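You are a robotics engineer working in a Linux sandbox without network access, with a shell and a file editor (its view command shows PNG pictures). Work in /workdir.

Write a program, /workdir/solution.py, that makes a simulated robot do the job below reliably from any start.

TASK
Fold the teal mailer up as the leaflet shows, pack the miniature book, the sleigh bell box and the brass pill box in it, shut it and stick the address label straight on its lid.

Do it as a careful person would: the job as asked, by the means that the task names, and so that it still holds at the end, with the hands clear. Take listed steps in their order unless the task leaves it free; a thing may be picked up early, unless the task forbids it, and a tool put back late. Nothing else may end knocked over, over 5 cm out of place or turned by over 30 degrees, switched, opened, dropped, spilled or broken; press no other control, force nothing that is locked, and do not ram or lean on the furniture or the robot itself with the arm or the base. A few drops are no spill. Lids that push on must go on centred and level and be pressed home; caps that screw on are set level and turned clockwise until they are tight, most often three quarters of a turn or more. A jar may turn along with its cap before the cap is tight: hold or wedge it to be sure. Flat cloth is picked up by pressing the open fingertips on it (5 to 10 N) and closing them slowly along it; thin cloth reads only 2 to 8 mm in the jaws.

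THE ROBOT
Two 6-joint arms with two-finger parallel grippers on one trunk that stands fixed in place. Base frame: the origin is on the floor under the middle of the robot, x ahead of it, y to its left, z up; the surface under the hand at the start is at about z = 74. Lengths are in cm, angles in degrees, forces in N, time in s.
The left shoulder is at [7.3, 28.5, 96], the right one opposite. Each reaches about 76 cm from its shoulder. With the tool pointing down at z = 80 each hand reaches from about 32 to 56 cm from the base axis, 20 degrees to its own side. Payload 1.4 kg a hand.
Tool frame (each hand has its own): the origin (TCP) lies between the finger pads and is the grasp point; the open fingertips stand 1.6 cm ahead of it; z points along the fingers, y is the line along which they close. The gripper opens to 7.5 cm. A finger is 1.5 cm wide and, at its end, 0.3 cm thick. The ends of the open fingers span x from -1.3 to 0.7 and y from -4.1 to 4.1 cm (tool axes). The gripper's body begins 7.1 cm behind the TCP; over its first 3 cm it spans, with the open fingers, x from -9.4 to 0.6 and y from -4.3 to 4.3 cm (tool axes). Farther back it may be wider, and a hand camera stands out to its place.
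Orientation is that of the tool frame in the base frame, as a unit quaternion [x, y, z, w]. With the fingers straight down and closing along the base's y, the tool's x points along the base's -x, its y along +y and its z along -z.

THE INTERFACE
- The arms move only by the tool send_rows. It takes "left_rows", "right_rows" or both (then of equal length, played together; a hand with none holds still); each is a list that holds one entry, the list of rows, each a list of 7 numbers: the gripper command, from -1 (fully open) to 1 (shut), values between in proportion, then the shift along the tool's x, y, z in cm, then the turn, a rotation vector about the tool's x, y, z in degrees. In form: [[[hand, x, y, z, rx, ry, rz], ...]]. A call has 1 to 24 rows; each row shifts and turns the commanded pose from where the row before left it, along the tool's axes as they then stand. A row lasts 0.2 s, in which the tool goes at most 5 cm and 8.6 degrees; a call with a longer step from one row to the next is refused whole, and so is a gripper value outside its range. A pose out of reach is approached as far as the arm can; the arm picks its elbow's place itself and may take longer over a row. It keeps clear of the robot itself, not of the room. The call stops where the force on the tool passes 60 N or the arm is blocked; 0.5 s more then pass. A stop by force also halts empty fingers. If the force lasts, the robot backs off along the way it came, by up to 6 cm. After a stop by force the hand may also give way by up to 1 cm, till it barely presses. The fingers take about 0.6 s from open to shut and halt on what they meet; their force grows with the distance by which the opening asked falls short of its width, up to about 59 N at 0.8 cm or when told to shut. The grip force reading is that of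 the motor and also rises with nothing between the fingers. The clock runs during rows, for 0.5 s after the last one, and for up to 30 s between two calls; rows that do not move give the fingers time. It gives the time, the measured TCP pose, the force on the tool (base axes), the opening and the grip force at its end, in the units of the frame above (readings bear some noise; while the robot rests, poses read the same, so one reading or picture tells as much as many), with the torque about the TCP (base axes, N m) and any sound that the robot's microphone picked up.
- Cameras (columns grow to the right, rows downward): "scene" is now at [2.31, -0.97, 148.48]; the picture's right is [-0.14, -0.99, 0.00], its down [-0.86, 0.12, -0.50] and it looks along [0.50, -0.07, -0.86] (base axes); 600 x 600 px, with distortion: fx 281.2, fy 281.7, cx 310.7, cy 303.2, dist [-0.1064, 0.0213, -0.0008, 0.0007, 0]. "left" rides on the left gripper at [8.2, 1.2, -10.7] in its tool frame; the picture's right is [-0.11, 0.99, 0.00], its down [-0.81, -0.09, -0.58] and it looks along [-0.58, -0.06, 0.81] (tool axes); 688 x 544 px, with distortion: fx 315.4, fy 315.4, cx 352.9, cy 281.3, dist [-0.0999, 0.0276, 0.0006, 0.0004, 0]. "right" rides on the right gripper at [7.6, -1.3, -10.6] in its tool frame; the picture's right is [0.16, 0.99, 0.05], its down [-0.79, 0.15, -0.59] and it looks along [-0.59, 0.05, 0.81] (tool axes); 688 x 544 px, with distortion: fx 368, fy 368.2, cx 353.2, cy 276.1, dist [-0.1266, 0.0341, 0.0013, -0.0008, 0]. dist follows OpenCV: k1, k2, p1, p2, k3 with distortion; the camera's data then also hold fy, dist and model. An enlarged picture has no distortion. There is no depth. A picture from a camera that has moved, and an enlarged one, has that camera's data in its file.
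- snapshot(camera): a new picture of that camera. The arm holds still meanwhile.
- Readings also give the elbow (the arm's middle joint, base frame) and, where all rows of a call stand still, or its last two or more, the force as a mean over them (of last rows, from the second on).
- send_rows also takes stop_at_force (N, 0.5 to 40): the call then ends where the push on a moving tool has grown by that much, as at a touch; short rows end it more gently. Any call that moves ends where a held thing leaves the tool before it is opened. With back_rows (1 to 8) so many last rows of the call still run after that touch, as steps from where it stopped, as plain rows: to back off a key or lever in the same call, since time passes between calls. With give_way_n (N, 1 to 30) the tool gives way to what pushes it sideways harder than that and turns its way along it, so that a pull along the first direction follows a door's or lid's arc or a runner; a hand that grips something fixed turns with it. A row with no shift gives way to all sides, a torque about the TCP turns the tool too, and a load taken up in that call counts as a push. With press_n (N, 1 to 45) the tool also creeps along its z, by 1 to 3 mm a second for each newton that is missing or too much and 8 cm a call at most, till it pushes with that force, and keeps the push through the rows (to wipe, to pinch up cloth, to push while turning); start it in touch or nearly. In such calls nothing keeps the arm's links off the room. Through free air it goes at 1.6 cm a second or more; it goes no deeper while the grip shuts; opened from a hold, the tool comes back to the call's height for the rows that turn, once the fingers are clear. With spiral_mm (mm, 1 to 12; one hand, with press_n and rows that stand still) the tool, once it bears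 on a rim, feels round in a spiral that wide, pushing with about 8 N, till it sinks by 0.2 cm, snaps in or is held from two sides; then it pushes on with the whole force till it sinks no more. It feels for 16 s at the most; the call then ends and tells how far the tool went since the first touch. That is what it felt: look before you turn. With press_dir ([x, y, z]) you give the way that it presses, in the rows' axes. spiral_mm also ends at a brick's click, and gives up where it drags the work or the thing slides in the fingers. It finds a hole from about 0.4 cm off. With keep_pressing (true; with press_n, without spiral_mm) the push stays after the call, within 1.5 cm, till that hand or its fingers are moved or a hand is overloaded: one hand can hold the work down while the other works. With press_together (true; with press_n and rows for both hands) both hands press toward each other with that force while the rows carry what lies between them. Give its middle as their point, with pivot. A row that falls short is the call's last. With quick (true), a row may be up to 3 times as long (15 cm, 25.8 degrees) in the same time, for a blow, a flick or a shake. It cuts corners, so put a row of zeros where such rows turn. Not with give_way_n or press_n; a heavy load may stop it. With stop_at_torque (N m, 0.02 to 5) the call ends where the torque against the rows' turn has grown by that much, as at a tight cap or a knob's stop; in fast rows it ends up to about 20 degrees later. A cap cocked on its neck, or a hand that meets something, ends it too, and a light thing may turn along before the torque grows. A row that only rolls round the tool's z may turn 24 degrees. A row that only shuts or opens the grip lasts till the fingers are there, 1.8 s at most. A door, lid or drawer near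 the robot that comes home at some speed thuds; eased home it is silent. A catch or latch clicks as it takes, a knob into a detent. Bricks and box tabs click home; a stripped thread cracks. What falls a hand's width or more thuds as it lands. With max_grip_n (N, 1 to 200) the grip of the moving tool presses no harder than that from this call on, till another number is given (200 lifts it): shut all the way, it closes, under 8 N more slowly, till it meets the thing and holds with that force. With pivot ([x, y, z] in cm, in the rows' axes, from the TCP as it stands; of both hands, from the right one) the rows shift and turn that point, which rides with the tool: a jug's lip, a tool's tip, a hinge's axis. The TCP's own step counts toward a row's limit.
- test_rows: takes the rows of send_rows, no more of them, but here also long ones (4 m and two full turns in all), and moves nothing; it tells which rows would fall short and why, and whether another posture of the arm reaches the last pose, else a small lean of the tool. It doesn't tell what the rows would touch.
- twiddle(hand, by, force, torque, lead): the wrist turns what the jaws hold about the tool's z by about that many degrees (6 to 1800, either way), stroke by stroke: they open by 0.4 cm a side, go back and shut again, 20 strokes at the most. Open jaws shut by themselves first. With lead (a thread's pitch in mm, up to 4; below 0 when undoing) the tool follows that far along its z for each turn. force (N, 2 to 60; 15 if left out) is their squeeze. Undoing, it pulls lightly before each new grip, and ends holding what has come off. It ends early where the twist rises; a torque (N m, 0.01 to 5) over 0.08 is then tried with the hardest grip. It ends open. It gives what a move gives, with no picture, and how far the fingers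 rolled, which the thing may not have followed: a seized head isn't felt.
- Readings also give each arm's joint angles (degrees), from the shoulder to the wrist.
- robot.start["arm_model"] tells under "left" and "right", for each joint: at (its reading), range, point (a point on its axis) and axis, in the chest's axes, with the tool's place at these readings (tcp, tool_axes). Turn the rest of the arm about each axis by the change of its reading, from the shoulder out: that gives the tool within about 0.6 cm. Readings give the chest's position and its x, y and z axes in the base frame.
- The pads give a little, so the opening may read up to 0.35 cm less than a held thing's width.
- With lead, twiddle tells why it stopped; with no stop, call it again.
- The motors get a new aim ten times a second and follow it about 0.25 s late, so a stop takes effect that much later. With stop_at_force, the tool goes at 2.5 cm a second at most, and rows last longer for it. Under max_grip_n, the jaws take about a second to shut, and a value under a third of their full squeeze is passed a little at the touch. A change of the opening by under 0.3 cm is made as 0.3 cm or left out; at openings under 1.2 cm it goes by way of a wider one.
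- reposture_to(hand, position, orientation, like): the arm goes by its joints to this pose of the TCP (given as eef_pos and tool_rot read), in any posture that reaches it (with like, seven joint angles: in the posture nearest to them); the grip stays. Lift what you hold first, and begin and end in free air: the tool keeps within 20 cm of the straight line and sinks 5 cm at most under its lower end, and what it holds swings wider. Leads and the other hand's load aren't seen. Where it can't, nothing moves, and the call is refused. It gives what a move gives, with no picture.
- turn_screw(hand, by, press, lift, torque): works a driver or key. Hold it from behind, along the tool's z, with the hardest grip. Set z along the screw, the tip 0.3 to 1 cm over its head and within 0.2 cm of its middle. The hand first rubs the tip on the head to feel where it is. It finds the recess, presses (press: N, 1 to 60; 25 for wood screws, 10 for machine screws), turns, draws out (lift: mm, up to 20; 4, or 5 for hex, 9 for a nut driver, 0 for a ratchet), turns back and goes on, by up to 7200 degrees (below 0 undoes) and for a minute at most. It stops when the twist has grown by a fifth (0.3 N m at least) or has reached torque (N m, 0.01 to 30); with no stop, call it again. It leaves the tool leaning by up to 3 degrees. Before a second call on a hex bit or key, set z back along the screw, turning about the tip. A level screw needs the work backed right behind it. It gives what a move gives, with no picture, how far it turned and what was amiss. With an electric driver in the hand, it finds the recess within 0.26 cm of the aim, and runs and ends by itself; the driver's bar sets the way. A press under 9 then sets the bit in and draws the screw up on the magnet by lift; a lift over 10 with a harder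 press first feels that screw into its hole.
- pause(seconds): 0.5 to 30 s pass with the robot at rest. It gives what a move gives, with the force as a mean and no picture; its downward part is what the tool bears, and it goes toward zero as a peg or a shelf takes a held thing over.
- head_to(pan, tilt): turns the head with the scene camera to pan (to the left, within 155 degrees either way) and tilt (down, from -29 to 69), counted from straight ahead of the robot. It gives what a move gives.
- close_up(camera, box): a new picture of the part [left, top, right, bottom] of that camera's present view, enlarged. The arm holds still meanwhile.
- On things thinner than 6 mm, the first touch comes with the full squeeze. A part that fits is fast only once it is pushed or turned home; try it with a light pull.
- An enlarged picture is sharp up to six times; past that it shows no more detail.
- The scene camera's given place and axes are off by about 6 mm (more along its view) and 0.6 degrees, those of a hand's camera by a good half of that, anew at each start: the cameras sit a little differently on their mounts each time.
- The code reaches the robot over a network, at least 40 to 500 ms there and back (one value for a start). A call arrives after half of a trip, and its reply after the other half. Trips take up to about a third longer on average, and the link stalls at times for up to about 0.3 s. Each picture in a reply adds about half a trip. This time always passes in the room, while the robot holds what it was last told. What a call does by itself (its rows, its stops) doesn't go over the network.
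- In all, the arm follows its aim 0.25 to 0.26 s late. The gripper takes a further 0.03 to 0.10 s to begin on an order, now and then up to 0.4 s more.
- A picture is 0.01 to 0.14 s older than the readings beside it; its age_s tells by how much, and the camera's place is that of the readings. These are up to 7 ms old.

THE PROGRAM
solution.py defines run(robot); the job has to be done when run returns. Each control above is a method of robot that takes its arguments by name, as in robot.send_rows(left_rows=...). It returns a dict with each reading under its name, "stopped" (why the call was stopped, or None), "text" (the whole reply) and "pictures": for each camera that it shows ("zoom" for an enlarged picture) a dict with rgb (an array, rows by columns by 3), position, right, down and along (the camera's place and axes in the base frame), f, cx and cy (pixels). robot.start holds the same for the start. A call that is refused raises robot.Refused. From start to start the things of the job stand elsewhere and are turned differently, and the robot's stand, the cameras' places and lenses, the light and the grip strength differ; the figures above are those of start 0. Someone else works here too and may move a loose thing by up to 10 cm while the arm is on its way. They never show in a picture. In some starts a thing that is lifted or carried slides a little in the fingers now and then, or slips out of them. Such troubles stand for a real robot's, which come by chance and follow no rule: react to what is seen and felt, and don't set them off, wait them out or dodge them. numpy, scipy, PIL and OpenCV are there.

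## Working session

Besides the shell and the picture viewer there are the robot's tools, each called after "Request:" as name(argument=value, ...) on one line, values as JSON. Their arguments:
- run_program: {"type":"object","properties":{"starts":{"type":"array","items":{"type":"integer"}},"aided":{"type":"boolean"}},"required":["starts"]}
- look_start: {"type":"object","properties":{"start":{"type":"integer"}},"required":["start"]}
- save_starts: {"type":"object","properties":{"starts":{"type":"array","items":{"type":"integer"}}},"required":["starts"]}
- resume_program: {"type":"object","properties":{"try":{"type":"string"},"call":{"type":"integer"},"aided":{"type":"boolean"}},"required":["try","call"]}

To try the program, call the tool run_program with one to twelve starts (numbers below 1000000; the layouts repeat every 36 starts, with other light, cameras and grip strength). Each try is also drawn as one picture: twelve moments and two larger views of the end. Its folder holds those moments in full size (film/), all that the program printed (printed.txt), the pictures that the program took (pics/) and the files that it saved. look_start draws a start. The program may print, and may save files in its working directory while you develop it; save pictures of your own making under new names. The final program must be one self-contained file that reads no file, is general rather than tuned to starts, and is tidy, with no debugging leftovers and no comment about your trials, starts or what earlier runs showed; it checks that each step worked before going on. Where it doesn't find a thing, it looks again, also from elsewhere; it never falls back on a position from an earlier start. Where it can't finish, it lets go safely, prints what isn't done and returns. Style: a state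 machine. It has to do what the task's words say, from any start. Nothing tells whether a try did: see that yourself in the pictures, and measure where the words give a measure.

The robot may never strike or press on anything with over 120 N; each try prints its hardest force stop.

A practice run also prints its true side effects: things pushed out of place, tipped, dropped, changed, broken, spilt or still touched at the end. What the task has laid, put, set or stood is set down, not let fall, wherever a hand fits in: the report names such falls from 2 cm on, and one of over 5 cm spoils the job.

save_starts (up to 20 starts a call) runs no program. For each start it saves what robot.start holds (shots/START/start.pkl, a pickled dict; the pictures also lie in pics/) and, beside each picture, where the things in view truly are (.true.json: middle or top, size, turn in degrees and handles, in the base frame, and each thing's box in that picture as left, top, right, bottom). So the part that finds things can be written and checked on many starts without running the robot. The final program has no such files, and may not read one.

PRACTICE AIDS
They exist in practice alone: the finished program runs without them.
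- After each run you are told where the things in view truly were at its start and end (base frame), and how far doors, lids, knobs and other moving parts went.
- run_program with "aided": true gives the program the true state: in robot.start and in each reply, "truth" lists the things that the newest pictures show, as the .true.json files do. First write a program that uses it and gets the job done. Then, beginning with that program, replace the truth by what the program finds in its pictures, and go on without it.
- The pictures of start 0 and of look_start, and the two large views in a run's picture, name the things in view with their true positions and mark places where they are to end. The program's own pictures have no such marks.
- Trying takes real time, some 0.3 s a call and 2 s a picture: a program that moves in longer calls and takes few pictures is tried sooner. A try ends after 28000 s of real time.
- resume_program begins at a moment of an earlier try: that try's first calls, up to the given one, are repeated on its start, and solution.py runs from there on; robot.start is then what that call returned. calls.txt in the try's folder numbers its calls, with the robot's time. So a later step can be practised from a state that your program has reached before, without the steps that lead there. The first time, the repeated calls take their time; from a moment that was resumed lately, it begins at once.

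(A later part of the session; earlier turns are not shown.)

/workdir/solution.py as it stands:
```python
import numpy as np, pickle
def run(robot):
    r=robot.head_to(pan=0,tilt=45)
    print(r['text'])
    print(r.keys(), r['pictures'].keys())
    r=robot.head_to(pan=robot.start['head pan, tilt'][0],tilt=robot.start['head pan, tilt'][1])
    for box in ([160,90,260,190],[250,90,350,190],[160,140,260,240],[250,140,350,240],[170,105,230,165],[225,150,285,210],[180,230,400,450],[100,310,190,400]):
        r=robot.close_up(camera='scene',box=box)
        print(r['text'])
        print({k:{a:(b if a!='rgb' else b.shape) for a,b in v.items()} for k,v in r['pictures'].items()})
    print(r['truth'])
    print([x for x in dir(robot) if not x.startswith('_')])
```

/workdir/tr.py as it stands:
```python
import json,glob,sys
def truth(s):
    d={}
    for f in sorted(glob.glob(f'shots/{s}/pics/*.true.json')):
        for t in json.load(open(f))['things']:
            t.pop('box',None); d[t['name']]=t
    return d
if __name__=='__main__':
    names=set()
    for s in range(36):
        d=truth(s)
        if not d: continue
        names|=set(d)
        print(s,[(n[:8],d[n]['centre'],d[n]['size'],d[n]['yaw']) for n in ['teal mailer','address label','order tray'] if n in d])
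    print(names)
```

```bash
cd /workdir; ls -R runs/002_start2; cat runs/002_start2/calls.txt; head -c 3500 runs/002_start2/printed.txt; python3 tr.py | tail -19
```

```text
runs/002_start2:
calls.txt
film
film.png
pics
printed.txt
solution.py

runs/002_start2/film:
00_0s.png
01_0s.png
02_0s.png
03_5s.png
04_5s.png
05_5s.png
06_5s.png
07_5s.png
08_5s.png
09_6s.png
10_6s.png
11_6s.png

runs/002_start2/pics:
000_left.json
000_left.png
000_right.json
000_right.png
000_scene.json
000_scene.png
003_zoom.json
003_zoom.png
004_zoom.json
004_zoom.png
005_zoom.json
005_zoom.png
006_zoom.json
006_zoom.png
007_zoom.json
007_zoom.png
008_zoom.json
008_zoom.png
009_zoom.json
009_zoom.png
011_zoom.json
011_zoom.png
1 1.4 s head_to
2 2.8 s head_to
3 3.0 s close_up
4 3.4 s close_up
5 3.7 s close_up
6 4.0 s close_up
7 4.4 s close_up
8 4.7 s close_up
9 5.0 s close_up
10 5.4 s close_up
clock: 1.4
left_eef_pos: [39.58, 40.64, 94.42]
left_tool_rot: [-0.002, 1.0, 0.008, 0.002]
left_contact_force: [0.8, -0.6, -0.2]
left_moment: [-0.01, 0.01, 0.0]
left_opening: 7.5
left_gripper_force: 0.1
left_joint angles: [-15.3, 27.2, 0.0, 78.8, 73.6, 90.8, -15.1]
left_elbow: [19.6, 33.71, 119.52]
right_eef_pos: [32.34, -34.82, 94.69]
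right_tool_rot: [-0.003, 1.0, 0.002, 0.001]
right_contact_force: [0.5, -0.1, -0.4]
right_moment: [-0.01, 0.0, -0.02]
right_opening: 7.5
right_gripper_force: 0.2
right_joint angles: [-9.0, 9.0, 0.0, 102.4, 68.6, 89.8, -9.3]
right_elbow: [11.99, -30.89, 122.1]
chest position: [0.0, 0.01, 96.0]
chest axes: [[1.0, 0.0, 0.0], [0.0, 1.0, 0.0], [0.0, 0.0, 1.0]]
head pan, tilt: [0.1, 45.0]
dict_keys(['stopped', 'text', 'clock', 'left_eef_pos', 'left_tool_rot', 'left_contact_force', 'left_moment', 'left_opening', 'left_gripper_force', 'left_joint angles', 'left_elbow', 'right_eef_pos', 'right_tool_rot', 'right_contact_force', 'right_moment', 'right_opening', 'right_gripper_force', 'right_joint angles', 'right_elbow', 'chest position', 'chest axes', 'head pan, tilt', 'truth', 'pictures']) dict_keys([])
5.39 times; it has an f, cx and cy of its own
{'zoom': {'position': array([  2.05,  -0.27, 148.17]), 'right': array([-0.0397, -0.9992,  0.    ]), 'down': array([-0.8855,  0.0352, -0.4633]), 'along': array([ 0.4629, -0.0184, -0.8862]), 'f': 1841.5, 'cx': 732.5, 'cy': 1229.0, 'age_s': 0.03, 'rgb': (600, 600, 3)}}
5.52 times; it has an f, cx and cy of its own
{'zoom': {'position': array([  2.05,  -0.27, 148.17]), 'right': array([-0.0397, -0.9992,  0.    ]), 'down': array([-0.8855,  0.0352, -0.4633]), 'along': array([ 0.4629, -0.0184, -0.8862]), 'f': 1887.3, 'cx': 220.3, 'cy': 1244.7, 'age_s': 0.028, 'rgb': (600, 600, 3)}}
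5.64 times; it has an f, cx and cy of its own
{'zoom': {'position': array([  2.05,  -0.27, 148.17]), 'right': array([-0.0397, -0.9992,  0.    ]), 'down': array([-0.8855,  0.0352, -0.4633]), 'along': array([ 0.4629, -0.0184, -0.8862]), 'f': 1928.4, 'cx': 745.5, 'cy': 970.7, 'age_s': 0.036, 'rgb': (600, 600, 3)}}
5.75 times; it has an f, cx and cy of its own
{'zoom': {'position': array([  2.05,  -0.27, 148.17]), 'right': array([-0.0397, -0.9992,  0.    ]), 'down': array([-0.8855,  0.0352, -0.4633]), 'along': array([ 0.4629, -0.0184, -0.8862]), 'f': 1965.9, 'cx': 218.3, 'cy': 977.9, 'age_s': 0.034, 'rgb': (600, 600, 3)}}
8.93 times; it has an f, cx and cy of its own
{'zoom': {'position': array([  2.05,  -0.27, 148.17]), 'right': array([-0.0397, -0.9992,  0.    ]), 'down': array([-0.8855,  0.0352, -0.4633]), 'along': array([ 0.4629, -0.0184, -0.8862]), 'f': 3053.3, 'cx': 1103.4, 'cy': 1880.1, 'age_s': 0.042, 'rgb': (600, 600, 3)}}
9.49 times; it has an f, cx and cy of its own
{'zoom': {'position': array([  2.05,  -0.27, 148.17]), 'right': array([-0.0397, -0.9992,  0.    ]), 'down': array([-0.8855,  0.0352, -0.4633]), 'along': array([ 0.4629, -0.0184, -0.8862]), 'f': 3244.4, 'cx': 604.4, 'cy': 1512.3, 'age_s': 0.04, 'rgb': (600, 600, 3)}}
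2.65 times; it has an f, cx and cy of its own
{'zoom': {'position': array([  2.05,  -0.27, 148.17]), 'right': array([-0.0397, -0.9992,  0.    ]), 'down': array([-0.8855,  0.0352, -0.4633]), 'along': array([ 0.4629, -0.0184, -0.8862]), 'f': 905.4, 'cx': 289.5, 'cy': 205.6, 'age_s': 0.015, 'rgb': (600, 600, 3)}}
6.19 times; it has an f, cx and cy of its own
{'zoom': {'position': array([  2.05,  -0.27, 148.17]), 'right': array([-0.0397, -0.9992,  0.    ]), 'down': array([-0.8818 [('teal mai', [44.9, 12.5, 73.2], [19.6, 11.8, 0.3], -109.0), ('address ', [43.8, 49.6, 80.6], [10.0, 9.2, 0.0], -99.0), ('order tr', [49.9, -27.9, 73.7], [13.3, 21.3, 1.2], 41.0)]
19 [('teal mai', [45.7, 5.7, 74.5], [19.6, 11.8, 0.3], -163.0), ('address ', [47.6, 36.2, 81.8], [10.0, 9.2, 0.0], -121.0), ('order tr', [33.8, -37.3, 74.9], [13.0, 24.7, 1.1], -2.0)]
20 [('teal mai', [45.1, -0.3, 74.3], [19.6, 11.8, 0.3], -69.0), ('address ', [35.0, 37.6, 81.7], [10.0, 9.2, 0.0], -113.0), ('order tr', [49.2, -34.7, 74.8], [13.5, 24.2, 1.3], -92.0)]
21 [('teal mai', [48.6, -0.7, 73.3], [19.6, 11.8, 0.3], -158.0), ('address ', [45.2, 32.2, 80.6], [10.0, 9.2, 0.0], -58.0), ('order tr', [35.2, -37.1, 73.8], [13.8, 24.0, 1.3], -12.0)]
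22 [('teal mai', [42.6, 4.6, 73.3], [19.6, 11.8, 0.3], -129.0), ('address ', [37.5, 41.3, 80.7], [10.0, 9.2, 0.0], -112.0), ('order tr', [52.6, -35.0, 73.7], [14.1, 23.9, 1.2], 98.0)]
23 [('teal mai', [37.4, 14.6, 74.3], [19.6, 11.8, 0.3], -42.0), ('address ', [25.6, 51.1, 81.7], [10.0, 9.2, 0.0], -83.0)]
24 [('teal mai', [41.0, 4.7, 74.5], [19.6, 11.8, 0.3], -130.0), ('address ', [36.9, 43.3, 81.9], [10.0, 9.2, 0.0], -95.0), ('order tr', [39.0, -33.8, 75.0], [13.3, 22.0, 1.3], -10.0)]
25 [('teal mai', [30.0, 2.3, 73.3], [19.6, 11.8, 0.3], -87.0), ('address ', [25.4, 41.8, 80.7], [10.0, 9.2, 0.0], -66.0)]
26 [('teal mai', [35.4, -6.1, 75.0], [19.6, 11.8, 0.3], -82.0), ('address ', [31.7, 37.3, 82.4], [10.0, 9.2, 0.0], -88.0)]
27 [('teal mai', [35.8, -9.4, 74.4], [19.6, 11.8, 0.3], -91.0), ('address ', [43.4, 26.1, 81.8], [10.0, 9.2, 0.0], -50.0)]
28 [('teal mai', [47.7, -5.0, 74.1], [19.6, 11.8, 0.3], -110.0), ('address ', [51.1, 36.4, 81.4], [10.0, 9.2, 0.0], -71.0)]
29 [('teal mai', [38.4, -2.0, 74.1], [19.6, 11.8, 0.3], -72.0), ('address ', [38.7, 34.6, 81.4], [10.0, 9.2, 0.0], -67.0), ('order tr', [52.9, -39.4, 74.6], [13.6, 21.5, 1.3], 27.0)]
30 [('teal mai', [46.1, 16.1, 74.9], [19.6, 11.8, 0.3], -76.0), ('address ', [32.1, 45.2, 82.3], [10.0, 9.2, 0.0], -84.0), ('order tr', [46.4, -25.3, 75.4], [13.3, 24.6, 1.2], 30.0)]
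31 [('teal mai', [34.9, 12.3, 73.4], [19.6, 11.8, 0.3], -100.0), ('address ', [22.6, 49.5, 80.8], [10.0, 9.2, 0.0], -87.0), ('order tr', [43.8, -17.6, 73.9], [13.3, 21.8, 1.2], -73.0)]
32 [('teal mai', [32.7, 4.3, 73.6], [19.6, 11.8, 0.3], -97.0), ('address ', [34.0, 35.4, 80.9], [10.0, 9.2, 0.0], -96.0)]
33 [('teal mai', [37.6, -5.7, 74.5], [19.6, 11.8, 0.3], -124.0), ('address ', [40.1, 33.0, 81.9], [10.0, 9.2, 0.0], -78.0), ('order tr', [32.7, -40.6, 75.0], [14.3, 24.8, 1.2], -1.0)]
34 [('teal mai', [33.9, -9.7, 74.3], [19.6, 11.8, 0.3], -120.0), ('address ', [35.8, 23.8, 81.7], [10.0, 9.2, 0.0], -127.0)]
35 [('teal mai', [34.4, 3.1, 74.4], [19.6, 11.8, 0.3], -84.0), ('address ', [35.6, 40.6, 81.8], [10.0, 9.2, 0.0], -105.0), ('order tr', [36.0, -30.0, 74.9], [15.0, 22.8, 1.2], -92.0)]
{'sleigh bell box', 'teal mailer right wall top', 'teal mailer left outer wall', 'teal mailer left wall top', 'mailing carton back flap', 'brass pill box', 'teal mailer left inner wall', 'teal mailer right front ear', 'teal mailer right outer wall', 'mailing carton front flap', 'order tray', 'teal mailer back wall', 'address label', 'teal mailer left lid wing', 'mailing carton right flap', 'teal mailer right inner wall', 'teal mailer left front ear', 'miniature book', 'teal mailer', 'mailing carton left flap', 'teal mailer inside', 'teal mailer right back ear', 'teal mailer front wall', 'teal mailer tuck flap', 'mailing carton', 'teal mailer left back ear', 'teal mailer right lid wing', 'label feeder', 'teal mailer lid'}
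```

View /workdir/runs/002_start2/film.png

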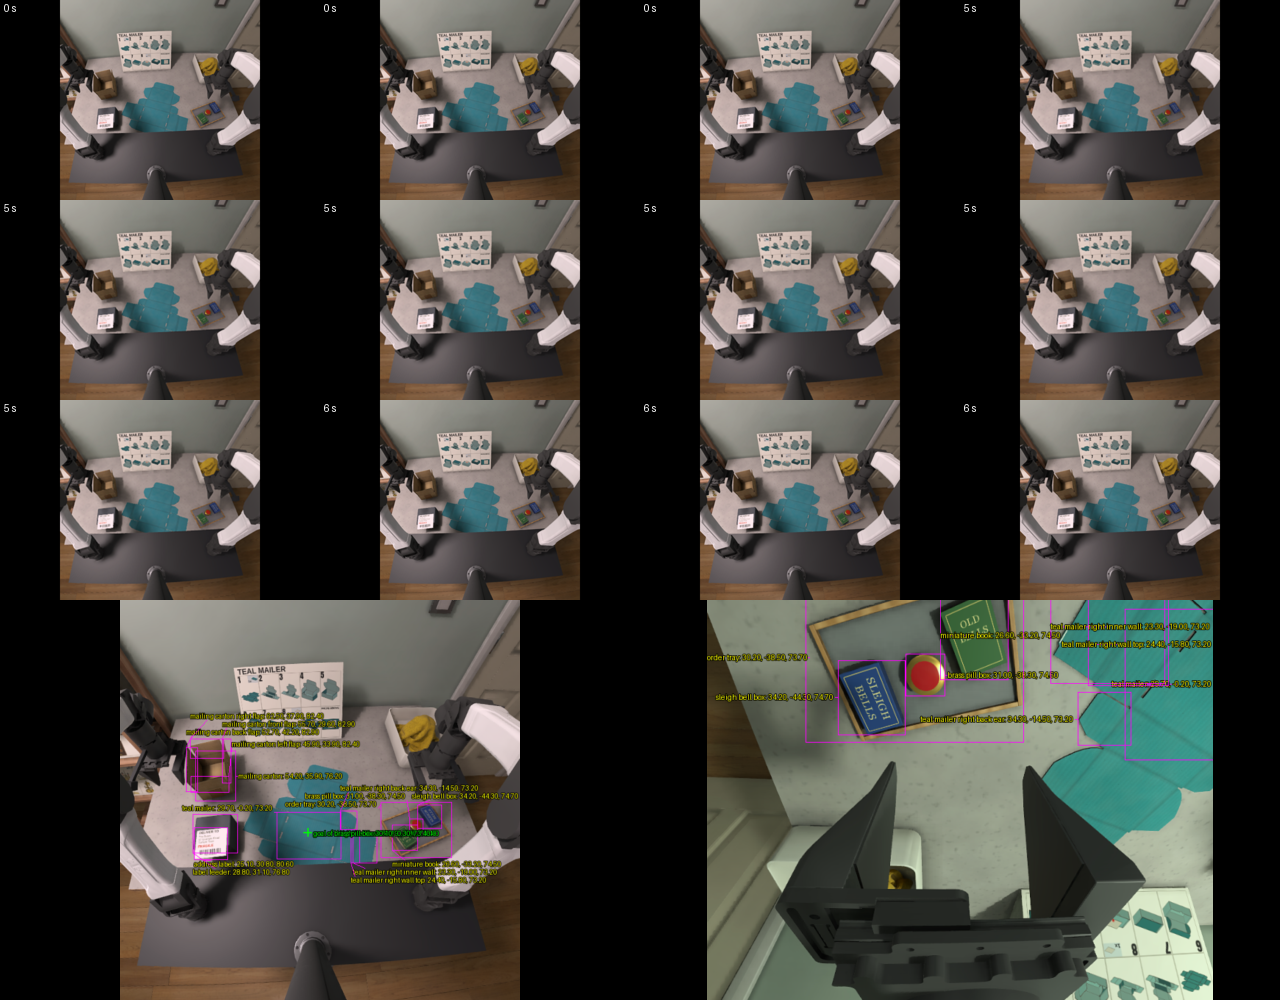

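```bash
cd /workdir; cat > mont.py <<'E'
import cv2,numpy as np,sys
def mont(ims,cols,out='pics/m.png',h=None):
    ims=[cv2.imread(i) if isinstance(i,str) else i for i in ims]
    if h: ims=[cv2.resize(i,(int(i.shape[1]*h/i.shape[0]),h),interpolation=cv2.INTER_AREA) for i in ims]
    H=max(i.shape[0] for i in ims);W=max(i.shape[1] for i in ims)
    rows=(len(ims)+cols-1)//cols
    M=np.zeros((rows*H,cols*W,3),np.uint8)
    for k,i in enumerate(ims): M[k//cols*H:k//cols*H+i.shape[0],k%cols*W:k%cols*W+i.shape[1]]=i
    cv2.imwrite(out,M)
if __name__=='__main__':
    mont(sys.argv[3:],int(sys.argv[1]),h=int(sys.argv[2]))
E
python3 mont.py 2 0 runs/002_start2/pics/00[3456]_zoom.png; cp pics/m.png pics/m2.png; python3 mont.py 2 0 runs/002_start2/pics/00[789]_zoom.png runs/002_start2/pics/011_zoom.png
```

```text
(no output)
```

View /workdir/pics/m2.png

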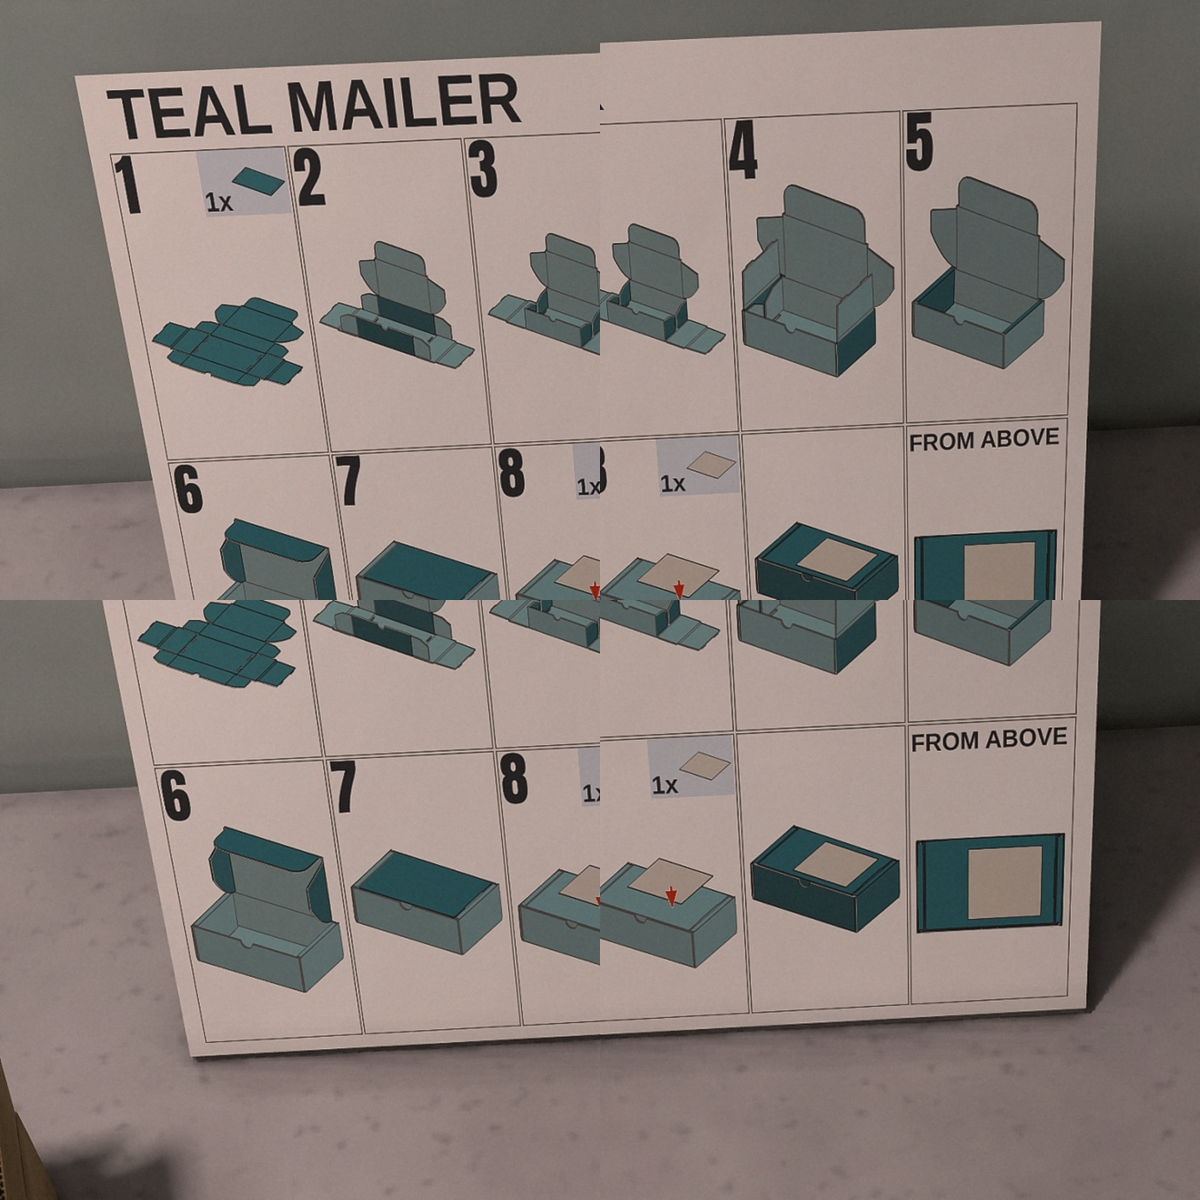

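View /workdir/pics/m.png

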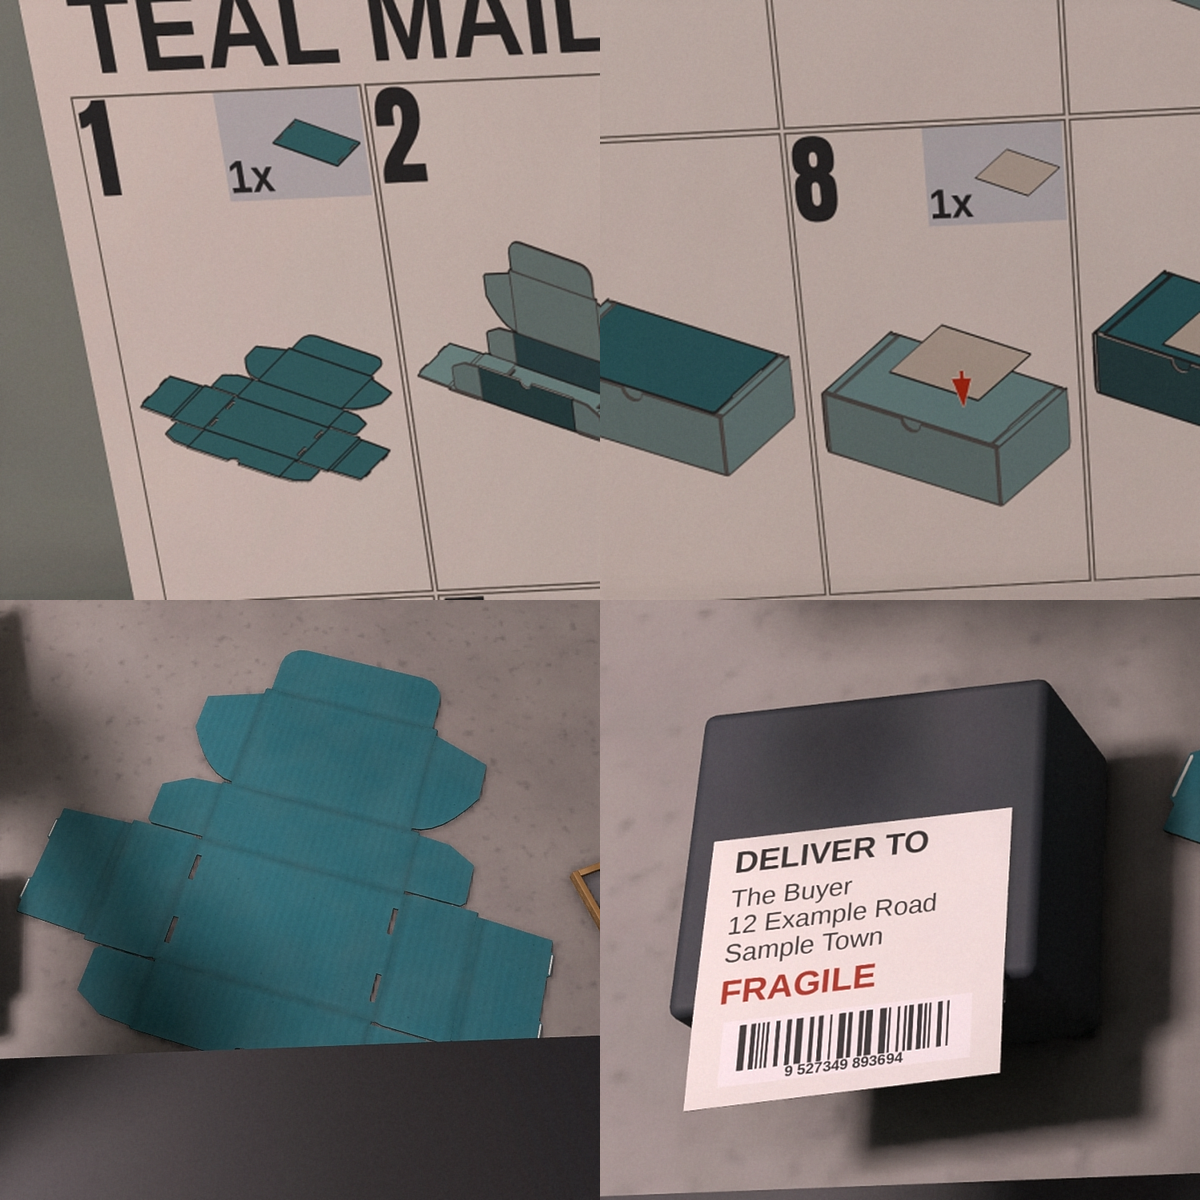

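```bash
cd /workdir; pip list 2>/dev/null | head -40; which gcc g++ cc; python3 --version; python3 -c "
from tr import *
import numpy as np,collections
A=collections.defaultdict(list)
for s in range(36):
    d=truth(s); m=d['teal mailer']; c=np.array(m['centre'])
    ax=[v['axis'] for k,v in d.items() if 'mailer right' in k]
    if not ax: continue
    a=np.mean(ax,0)[:2]; v=-a/np.linalg.norm(a); u=np.array([v[1],-v[0]])
    R=np.array([[*u,0],[*v,0],[0,0,1]])
    for k,t in d.items():
        if 'mailer' in k:
            for key in ('centre','pivot','handles','top'):
                if key in t: A[k,key].append(R@(np.ravel(t[key])-c))
    A['foot','z'].append(np.array(m['foot_top_z'])-c[2])
    if 'label feeder' in d:
        f=d['label feeder'];l=d['address label'];y=np.radians(f['yaw'])
        R=np.array([[np.cos(y),np.sin(y),0],[-np.sin(y),np.cos(y),0],[0,0,1]])
        A['label','rel'].append(R@(np.array(l['centre'])-f['centre']))
        A['label','z'].append([l['centre'][2]-c[2]])
    for n in ('miniature book','sleigh bell box','brass pill box'):
        if n in d: A[n,'size'].append(d[n]['size']+[d[n]['tilt']])
for k in sorted(A): print(k,len(A[k]),np.round(np.mean(A[k],0),2),np.round(np.std(A[k],0),2), (np.min(A[k],0),np.max(A[k],0)) if k[1]=='size' else '')
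"

```

```text
Python 3.13.15
('brass pill box', 'size') 31 [4.41 4.41 1.69 0.  ] [0.18 0.18 0.08 0.  ] (array([4.1, 4.1, 1.6, 0. ]), array([4.7, 4.7, 1.8, 0. ]))
('foot', 'z') 31 [-0.14  0.16] [0.05 0.05] 
('label', 'rel') 10 [-0.02 -3.68  3.75] [0.05 0.03 0.05] 
('label', 'z') 10 [7.35] [0.05] 
('miniature book', 'size') 31 [5.07 6.89 1.63 0.  ] [0.25 0.32 0.07 0.  ] (array([4.6, 6.3, 1.5, 0. ]), array([5.4, 7.3, 1.7, 0. ]))
('sleigh bell box', 'size') 31 [7.53 4.81 1.97 0.  ] [0.36 0.22 0.07 0.  ] (array([6.9, 4.4, 1.9, 0. ]), array([8.1, 5.2, 2.1, 0. ]))
('teal mailer', 'centre') 31 [0. 0. 0.] [0. 0. 0.] 
('teal mailer back wall', 'centre') 19 [0.01 9.07 0.  ] [0.04 0.04 0.  ] 
('teal mailer back wall', 'pivot') 19 [0.  5.9 0. ] [0.04 0.05 0.  ] 
('teal mailer front wall', 'centre') 23 [-0.01 -9.02  0.  ] [0.05 0.04 0.  ] 
('teal mailer front wall', 'pivot') 23 [-0.01 -5.9   0.  ] [0.04 0.05 0.  ] 
('teal mailer inside', 'top') 31 [0.   0.39 0.16] [0.04 0.04 0.05] 
('teal mailer left back ear', 'centre') 14 [-12.13   8.9    0.  ] [0.03 0.05 0.  ] 
('teal mailer left back ear', 'handles') 14 [-14.19   8.52   0.  ] [0.04 0.07 0.  ] 
('teal mailer left back ear', 'pivot') 14 [-9.5   9.11  0.  ] [0.05 0.07 0.  ] 
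('teal mailer left front ear', 'centre') 21 [-12.12  -8.93   0.  ] [0.05 0.07 0.  ] 
('teal mailer left front ear', 'handles') 21 [-14.19  -8.53   0.  ] [0.05 0.08 0.  ] 
('teal mailer left front ear', 'pivot') 21 [-9.48 -9.14  0.  ] [0.05 0.05 0.  ] 
('teal mailer left inner wall', 'centre') 19 [-19.92  -0.02   0.  ] [0.03 0.07 0.  ] 
('teal mailer left inner wall', 'handles') 19 [-2.223e+01 -2.000e-02  0.000e+00] [0.04 0.09 0.  ] 
('teal mailer left inner wall', 'pivot') 19 [-1.682e+01 -1.000e-02  0.000e+00] [0.03 0.06 0.  ] 
('teal mailer left lid wing', 'centre') 2 [-11.03  18.02   0.  ] [0.04 0.02 0.  ] 
('teal mailer left lid wing', 'handles') 2 [-13.28  19.19   0.  ] [0.06 0.02 0.  ] 
('teal mailer left lid wing', 'pivot') 2 [-8.66 17.74  0.  ] [0.02 0.04 0.  ] 
('teal mailer left outer wall', 'centre') 19 [-13.    -0.04   0.  ] [0.03 0.06 0.  ] 
('teal mailer left outer wall', 'pivot') 19 [-9.83 -0.01  0.  ] [0.03 0.06 0.  ] 
('teal mailer left wall top', 'centre') 17 [-16.49  -0.02   0.  ] [0.04 0.09 0.  ] 
('teal mailer left wall top', 'pivot') 17 [-1.613e+01 -1.000e-02  0.000e+00] [0.03 0.07 0.  ] 
('teal mailer lid', 'centre') 6 [-0.02 17.94  0.  ] [0.04 0.03 0.  ] 
('teal mailer lid', 'pivot') 6 [-1.000e-02  1.223e+01  0.000e+00] [0.04 0.04 0.  ] 
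('teal mailer right back ear', 'centre') 17 [12.11  8.94  0.  ] [0.04 0.06 0.  ] 
('teal mailer right back ear', 'handles') 17 [14.18  8.54  0.  ] [0.04 0.06 0.  ] 
('teal mailer right back ear', 'pivot') 17 [9.47 9.13 0.  ] [0.03 0.05 0.  ] 
('teal mailer right front ear', 'centre') 23 [12.12 -8.93  0.  ] [0.05 0.06 0.  ] 
('teal mailer right front ear', 'handles') 23 [14.19 -8.53  0.  ] [0.04 0.05 0.  ] 
('teal mailer right front ear', 'pivot') 23 [ 9.49 -9.13  0.  ] [0.05 0.04 0.  ] 
('teal mailer right inner wall', 'centre') 25 [19.91  0.    0.  ] [0.04 0.06 0.  ] 
('teal mailer right inner wall', 'handles') 25 [22.24  0.    0.  ] [0.04 0.07 0.  ] 
('teal mailer right inner wall', 'pivot') 25 [16.8  0.   0. ] [0.03 0.06 0.  ] 
('teal mailer right lid wing', 'centre') 9 [11.06 18.    0.  ] [0.04 0.04 0.  ] 
('teal mailer right lid wing', 'handles') 9 [13.3  19.21  0.  ] [0.05 0.04 0.  ] 
('teal mailer right lid wing', 'pivot') 9 [ 8.72 17.78  0.  ] [0.04 0.02 0.  ] 
('teal mailer right outer wall', 'centre') 26 [1.3e+01 1.0e-02 0.0e+00] [0.03 0.04 0.  ] 
('teal mailer right outer wall', 'pivot') 26 [ 9.83 -0.01  0.  ] [0.04 0.04 0.  ] 
('teal mailer right wall top', 'centre') 26 [16.47  0.    0.  ] [0.03 0.06 0.  ] 
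('teal mailer right wall top', 'pivot') 26 [16.13  0.    0.  ] [0.04 0.06 0.  ] 
('teal mailer tuck flap', 'centre') 2 [ 0.04 26.44  0.  ] [0.05 0.04 0.  ] 
('teal mailer tuck flap', 'handles') 2 [ 0.05 28.48  0.  ] [0.01 0.03 0.  ] 
('teal mailer tuck flap', 'pivot') 2 [ 0.   23.66  0.  ] [0.05 0.03 0.  ] which: no gcc in (/usr/local/sbin:/usr/local/bin:/usr/sbin:/usr/bin:/sbin:/bin)
which: no g++ in (/usr/local/sbin:/usr/local/bin:/usr/sbin:/usr/bin:/sbin:/bin)
which: no cc in (/usr/local/sbin:/usr/local/bin:/usr/sbin:/usr/bin:/sbin:/bin)
```

```bash
cd /workdir; cat > top.py <<'E'
import cv2,numpy as np,pickle,sys
from tr import truth
from mont import mont
def proj(c,P):
    d=P-np.array(c['position']);z=d@np.array(c['along']);x=d@np.array(c['right'])/z;y=d@np.array(c['down'])/z
    if c.get('dist') is not None:
        k1,k2,p1,p2,k3=c['dist'];r=x*x+y*y;f=1+k1*r+k2*r*r
        x,y=x*f+2*p1*x*y+p2*(r+2*x*x),y*f+p1*(r+2*y*y)+2*p2*x*y
    return np.stack([c['cx']+c['f']*x,c['cy']+c.get('fy',c['f'])*y],-1)
if __name__=='__main__':
  ims=[]
  for s in range(36):
    c=pickle.load(open(f'shots/{s}/start.pkl','rb'))['pictures']['scene'];z=truth(s)['teal mailer']['centre'][2]
    X,Y=np.meshgrid(np.arange(95,5,-.5),np.arange(65,-65,-.5),indexing='ij')
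    uv=proj(c,np.stack([X,Y,X*0+z],-1)).astype('f4')
    im=cv2.remap(c['rgb'][...,::-1].copy(),uv[...,0],uv[...,1],cv2.INTER_LINEAR)
    cv2.putText(im,str(s),(5,20),0,.6,(0,0,255),2)
    for x in (20,40,60): cv2.circle(im,(130,int((95-x)*2)),2,(0,0,255),-1)
    ims.append(im)
  mont(ims,6)
E
python3 top.py
```

```text
(no output)
```

View /workdir/pics/m.png

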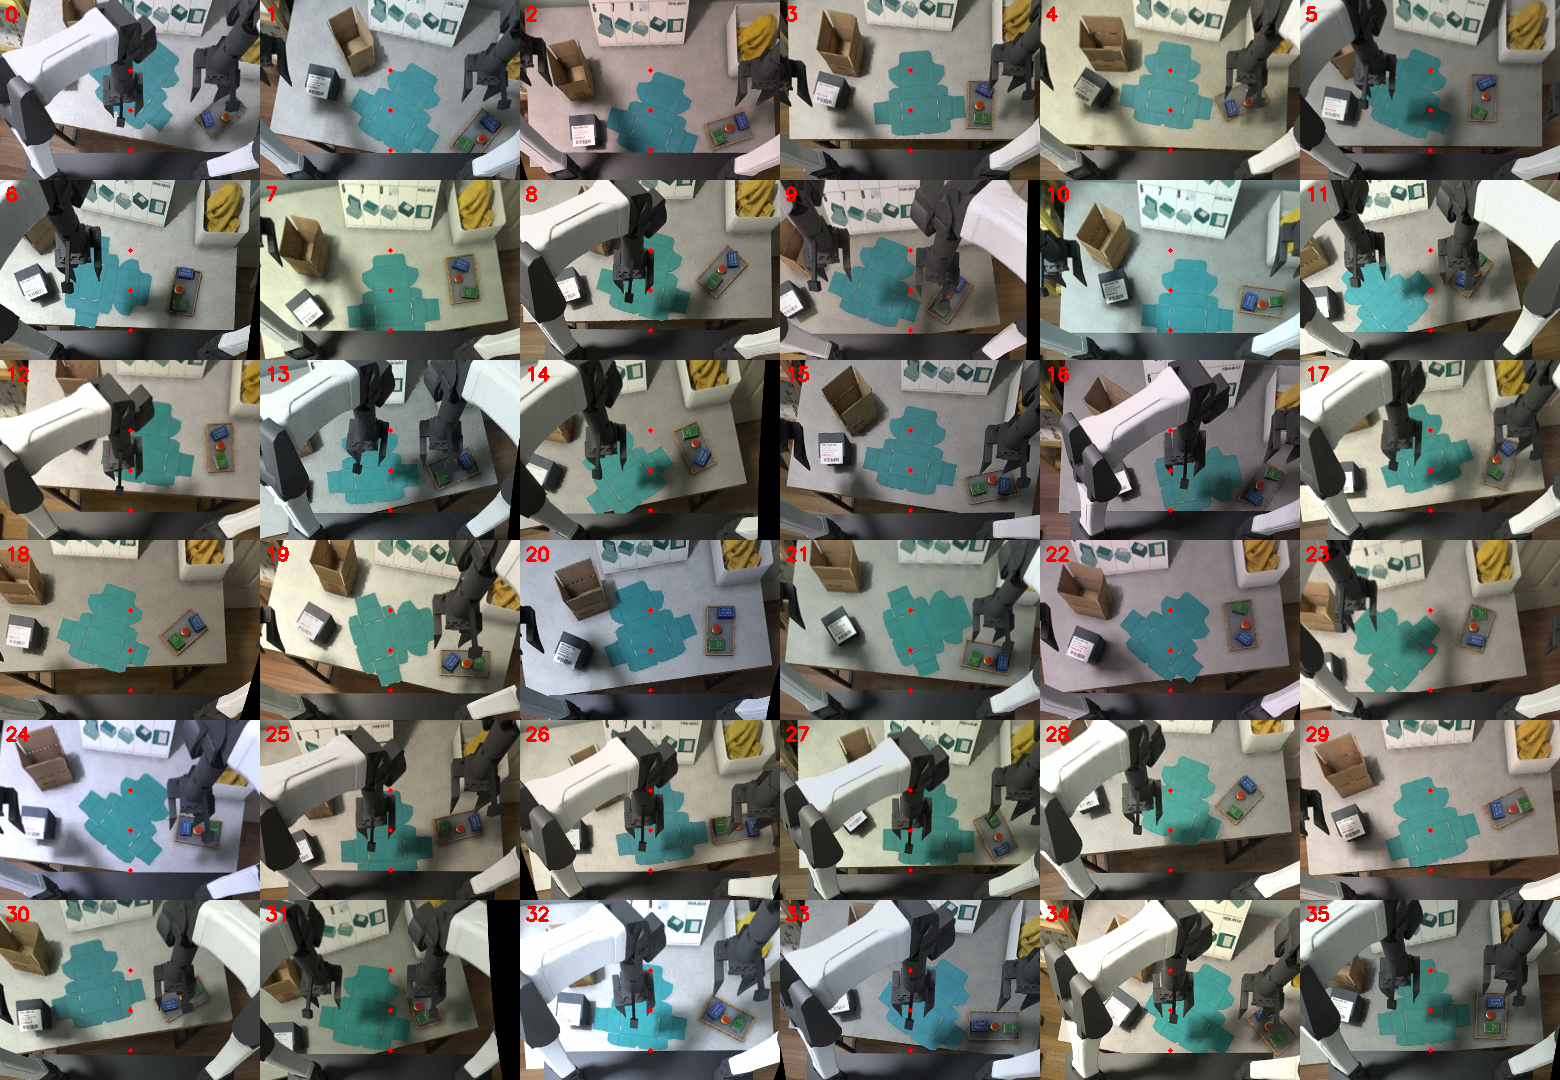

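```bash
cd /workdir; mkdir -p src; cat > src/a_base.py <<'E'
import numpy as np
import cv2
from scipy.spatial.transform import Rotation
from scipy.optimize import least_squares

HANDS = ("left", "right")
X, Y, Z = np.eye(3)


def unit(v):
    v = np.asarray(v, float)
    return v / np.linalg.norm(v)


def turn(axis, degrees):
    return cv2.Rodrigues(np.radians(degrees) * np.asarray(axis, float))[0]


def rotvec(R):
    return np.degrees(Rotation.from_matrix(R[:3, :3]).as_rotvec())


def pose(R=np.eye(3), p=(0, 0, 0)):
    T = np.eye(4)
    T[:3, :3], T[:3, 3] = R, p
    return T


def inv(T):
    return pose(T[:3, :3].T, -T[:3, :3].T @ T[:3, 3])


def apply(T, points):
    return np.asarray(points, float) @ T[:3, :3].T + T[:3, 3]


def about(point, axis, degrees):
    R = turn(axis, degrees)
    return pose(R, point - R @ np.asarray(point, float))
E
cat > exp1.py <<'E'
import pickle,time
def rd(r,h): return pose(Rotation.from_quat(r[h+'_tool_rot']).as_matrix(), r[h+'_eef_pos'])
DOWN=np.diag([-1.,1,-1])
def rows(A,B,g,n):
    out=[];P=A;w=rotvec(inv(A)@B)
    for i in range(1,n+1):
        Q=pose(A[:3,:3]@turn(w,i/n),A[:3,3]+(B[:3,3]-A[:3,3])*i/n);D=inv(P)@Q;P=Q
        out.append([g,*map(float,D[:3,3]),*map(float,rotvec(D))])
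    return out
def run(robot):
    r=robot.start
    def show(tag,h='right'):
        print(tag,r['clock'],r[h+'_eef_pos'],np.round(rotvec(rd(r,h)[:3,:3]@DOWN.T),2),r[h+'_contact_force'],r[h+'_joint angles'],r[h+'_opening'],r['stopped'],list(r['pictures']),round(time.time()-t0,1))
    t0=time.time()
    show('start')
    robot.close_up(camera='scene',box=[220,160,440,350])
    for i in range(3):
        r=robot.send_rows(right_rows=[[[-1,0,0,0,0,0,0]]]);show('still')
    print(r['text'])
    for d in ([0,0,-5],[0,0,5],[0,0,-5],[0,0,5],[0,5,0],[0,-5,0],[5,0,0],[-5,0,0]):
        r=robot.send_rows(right_rows=[[[-1,*[x/2 for x in d],0,0,0]]*2]);show(d)
    for i in range(10):
        r=robot.send_rows(right_rows=[[[-1,0,0.1,0,0,0,0]]]);show('y.1')
    for i in range(10):
        r=robot.send_rows(right_rows=[[[-1,0,0,-0.1,0,0,0]]]);show('z.1')
    for i in range(10):
        r=robot.send_rows(right_rows=[[[-1,0,0,0.1,0,0,0]]]);show('z-.1')
    r=robot.pause(seconds=3);show('pause')
    r=robot.send_rows(right_rows=[rows(rd(r,'right'),pose(DOWN,[40,-8,90]),1,12)],left_rows=[rows(rd(r,'left'),pose(turn(Z,-90)@turn(Y,-45)@DOWN,[40,15,88]),-1,12)]);show('pose');show('pose','left')
    robot.snapshot(camera='left');robot.snapshot(camera='right')
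    r=robot.send_rows(right_rows=[rows(rd(r,'right'),pose(turn(Z,90)@DOWN,[40,-8,90]),1,12)]);show('pose')
    robot.snapshot(camera='left')
    r=robot.send_rows(right_rows=[[[-1,0,0,0,0,0,0]]]);show('open')
    robot.snapshot(camera='left');robot.snapshot(camera='scene')
    print(robot.test_rows(right_rows=[[[-1,0,0,-50,0,0,0]]]))
E
cat src/a_base.py exp1.py > solution.py
```

```text
(no output)
```

Request:
run_program(starts=[3])

```text
start 3: the program ran to its end; ended at 59 s after 52 calls; force stops 0; side effects: none; picture: runs/004_start3/film.png
truly, at the start (base frame, cm): teal mailer middle [39.1, -5.6, 73.8], turned -85.0 degrees; miniature book middle [34.7, -36.2, 75.0], turned 175.0 degrees; teal mailer inside top [39.5, -5.6, 74.0], turned -85.0 degrees; sleigh bell box middle [48.7, -37.6, 75.2], turned -117.0 degrees; brass pill box middle [40.9, -35.0, 75.0], turned -81.0 degrees; address label middle [41.8, 37.1, 81.2], turned -105.0 degrees; order tray middle [41.8, -36.0, 74.2], turned -91.0 degrees; teal mailer right inner wall middle [40.9, -25.4, 73.8], turned to 0.0 degrees (shut 90.0, open 0.0); label feeder middle [45.4, 36.2, 77.4], turned -105.0 degrees; teal mailer right wall top middle [40.6, -22.0, 73.8], turned to 0.0 degrees (shut 90.0, open 0.0); teal mailer right outer wall middle [40.3, -18.6, 73.8], turned to -0.0 degrees (shut 90.0, open 0.0); teal mailer right front ear middle [31.4, -18.5, 73.8], turned to -0.0 degrees (shut 90.0, open 0.0); mailing carton right flap middle [55.7, 31.5, 83.0], turned to 5.0 degrees (shut -90.0, open 60.0); teal mailer right back ear middle [49.1, -16.9, 73.8], turned to 0.0 degrees (shut 90.0, open 0.0); teal mailer left inner wall middle [37.3, 14.2, 73.8], turned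 to 0.0 degrees (shut 90.0, open 0.0); teal mailer front wall middle [30.2, -6.4, 73.8], turned to 0.0 degrees (shut 90.0, open 0.0)
truly, at the end (base frame, cm): teal mailer middle [39.1, -5.6, 73.8], turned -85.0 degrees; miniature book middle [34.7, -36.2, 75.0], turned 175.0 degrees; teal mailer inside top [39.5, -5.6, 74.0], turned -85.0 degrees; sleigh bell box middle [48.7, -37.6, 75.2], turned -117.0 degrees; brass pill box middle [40.9, -35.0, 75.0], turned -81.0 degrees; address label middle [41.8, 37.1, 81.2], turned -105.0 degrees; teal mailer left inner wall middle [37.3, 14.2, 73.8], turned to 0.0 degrees (shut 90.0, open 0.0); teal mailer left wall top middle [37.7, 10.8, 73.8], turned to 0.0 degrees (shut 90.0, open 0.0); teal mailer left outer wall middle [38.0, 7.3, 73.8], turned to -0.0 degrees (shut 90.0, open 0.0); teal mailer left back ear middle [46.9, 7.3, 73.8], turned to 0.0 degrees (shut 90.0, open 0.0); teal mailer back wall middle [48.2, -4.8, 73.8], turned to -0.0 degrees (shut 90.0, open 0.0); teal mailer front wall middle [30.2, -6.4, 73.8], turned to 0.0 degrees (shut 90.0, open 0.0); teal mailer right outer wall middle [40.3, -18.6, 73.8], turned to -0.0 degrees (shut 90.0, open 0.0); teal mailer left front ear middle [29.2, 5.7, 73.8], turned to -0.0 degrees (shut 90.0, open 0.0); teal mailer right back ear middle [49.1, -16.9, 73.8], turned to 0.0 degrees (shut 90.0, open 0.0); teal mailer right front ear middle [31.4, -18.5, 73.8], turned to -0.0 degrees (shut 90.0, open 0.0)
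truly, parts that move: teal mailer right inner wall turns from 90 (shut) to 0 (open) degrees: 0 at the start, 0 to 0 on the way, 0 at the end; teal mailer right wall top turns from 90 (shut) to 0 (open) degrees: 0 at the start, 0 to 0 on the way, 0 at the end; teal mailer right outer wall turns from 90 (shut) to 0 (open) degrees: -0 at the start, -0 to -0 on the way, -0 at the end; teal mailer right front ear turns from 90 (shut) to 0 (open) degrees: -0 at the start, -0 to -0 on the way, -0 at the end; mailing carton right flap turns from -90 (shut) to 60 (open) degrees: 5 at the start, 5 to 5 on the way, 5 at the end; teal mailer right back ear turns from 90 (shut) to 0 (open) degrees: 0 at the start, 0 to 0 on the way, 0 at the end; teal mailer left inner wall turns from 90 (shut) to 0 (open) degrees: 0 at the start, 0 to 0 on the way, 0 at the end; teal mailer front wall turns from 90 (shut) to 0 (open) degrees: 0 at the start, 0 to 0 on the way, 0 at the end
.9, -0.4, -0.6] [-3.2, 17.1, 0.0, 89.4, 74.6, 89.7, -3.7] 7.5 None [] 22.9
z.1 33.9 [36.1, -31.84, 96.16] [0.34 1.03 0.46] [-1.7, -0.8, -0.5] [-3.2, 17.1, 0.0, 89.1, 74.8, 89.7, -3.7] 7.5 None [] 23.6
z-.1 34.9 [36.11, -31.84, 96.16] [0.34 1.03 0.46] [-1.1, -0.3, -0.7] [-3.2, 17.1, 0.0, 89.1, 74.7, 89.7, -3.7] 7.5 None [] 24.2
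z-.1 35.9 [36.13, -31.85, 96.14] [0.34 0.92 0.46] [0.9, -0.4, -0.1] [-3.2, 17.1, 0.0, 89.2, 74.6, 89.7, -3.7] 7.5 None [] 24.8
z-.1 36.9 [36.03, -31.85, 95.95] [0.34 1.15 0.46] [4.6, -0.2, 2.6] [-3.2, 17.1, 0.0, 89.7, 74.4, 89.7, -3.7] 7.5 None [] 25.5
z-.1 38.0 [36.0, -31.75, 95.86] [0.34 1.26 0.57] [3.6, -0.6, 1.4] [-3.0, 17.1, 0.0, 89.9, 74.2, 89.7, -3.5] 7.5 None [] 26.5
z-.1 39.0 [36.02, -31.77, 95.75] [0.34 1.26 0.57] [2.2, -0.7, 0.9] [-3.0, 17.1, 0.0, 90.2, 73.9, 89.7, -3.6] 7.5 None [] 27.2
z-.1 40.0 [36.08, -31.81, 95.73] [0.46 1.03 0.46] [-0.1, -0.1, 0.5] [-3.1, 17.1, 0.0, 90.1, 73.7, 89.7, -3.6] 7.5 None [] 27.9
z-.1 41.0 [36.08, -31.78, 95.73] [0.46 1.03 0.46] [0.2, -0.3, 0.9] [-3.0, 17.1, 0.0, 90.2, 73.7, 89.7, -3.6] 7.5 None [] 28.6
z-.1 42.1 [35.99, -31.78, 95.46] [0.34 1.15 0.46] [4.1, -0.5, 2.3] [-3.0, 17.1, 0.0, 90.8, 73.2, 89.7, -3.6] 7.5 None [] 29.3
z-.1 43.1 [35.96, -31.75, 95.35] [0.34 1.15 0.46] [1.9, 0.0, 1.1] [-3.0, 17.1, 0.0, 91.1, 73.1, 89.7, -3.5] 7.5 None [] 30.3
z-.1 44.2 [36.03, -31.8, 95.35] [0.34 1.03 0.46] [1.0, -0.6, 1.2] [-3.1, 17.1, 0.0, 91.0, 72.9, 89.7, -3.6] 7.5 None [] 30.9
pause 48.0 [36.03, -31.8, 95.35] [0.34 1.03 0.46] [0.8, -0.2, 1.5] [-3.1, 17.1, 0.0, 91.1, 72.9, 89.7, -3.6] 7.5 None [] 33.1
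pose 51.2 [40.04, -8.14, 89.96] [0.34 0.11 0.34] [-8.7, -6.3, -1.9] [29.5, 40.3, 0.0, 68.4, 71.2, 89.6, 29.2] 0.0 None [] 35.6
pose 51.2 [39.92, 15.12, 88.15] [-34.78 -35.04 -84.5 ] [-7.6, -0.2, -1.7] [10.5, 18.2, 0.0, 110.8, 40.4, 46.3, -74.7] 7.5 None [] 35.6
pose 55.4 [40.01, -7.83, 89.85] [-0.38  0.25 89.03] [8.8, 6.0, 1.6] [38.1, 37.9, 0.0, 72.6, 69.6, 90.4, -51.0] 0.0 None [] 39.8
open 57.3 [39.99, -7.86, 89.77] [-0.25  0.38 89.51] [-4.5, -3.3, -1.3] [38.1, 38.0, 0.0, 72.6, 69.7, 90.3, -51.4] 7.49 None [] 41.8
{'stopped': None, 'text': 'right hand would fall short: row 1 (row 1: joint 4 at its end (1 is at the shoulder); short by 42.2 cm and 0.0 degrees; no clear posture reaches the last pose from here)', 'right hand would fall short': 'row 1 (row 1: joint 4 at its end (1 is at the shoulder); short by 42.2 cm and 0.0 degrees; no clear posture reaches the last pose from here)', 'pictures': {}}
```

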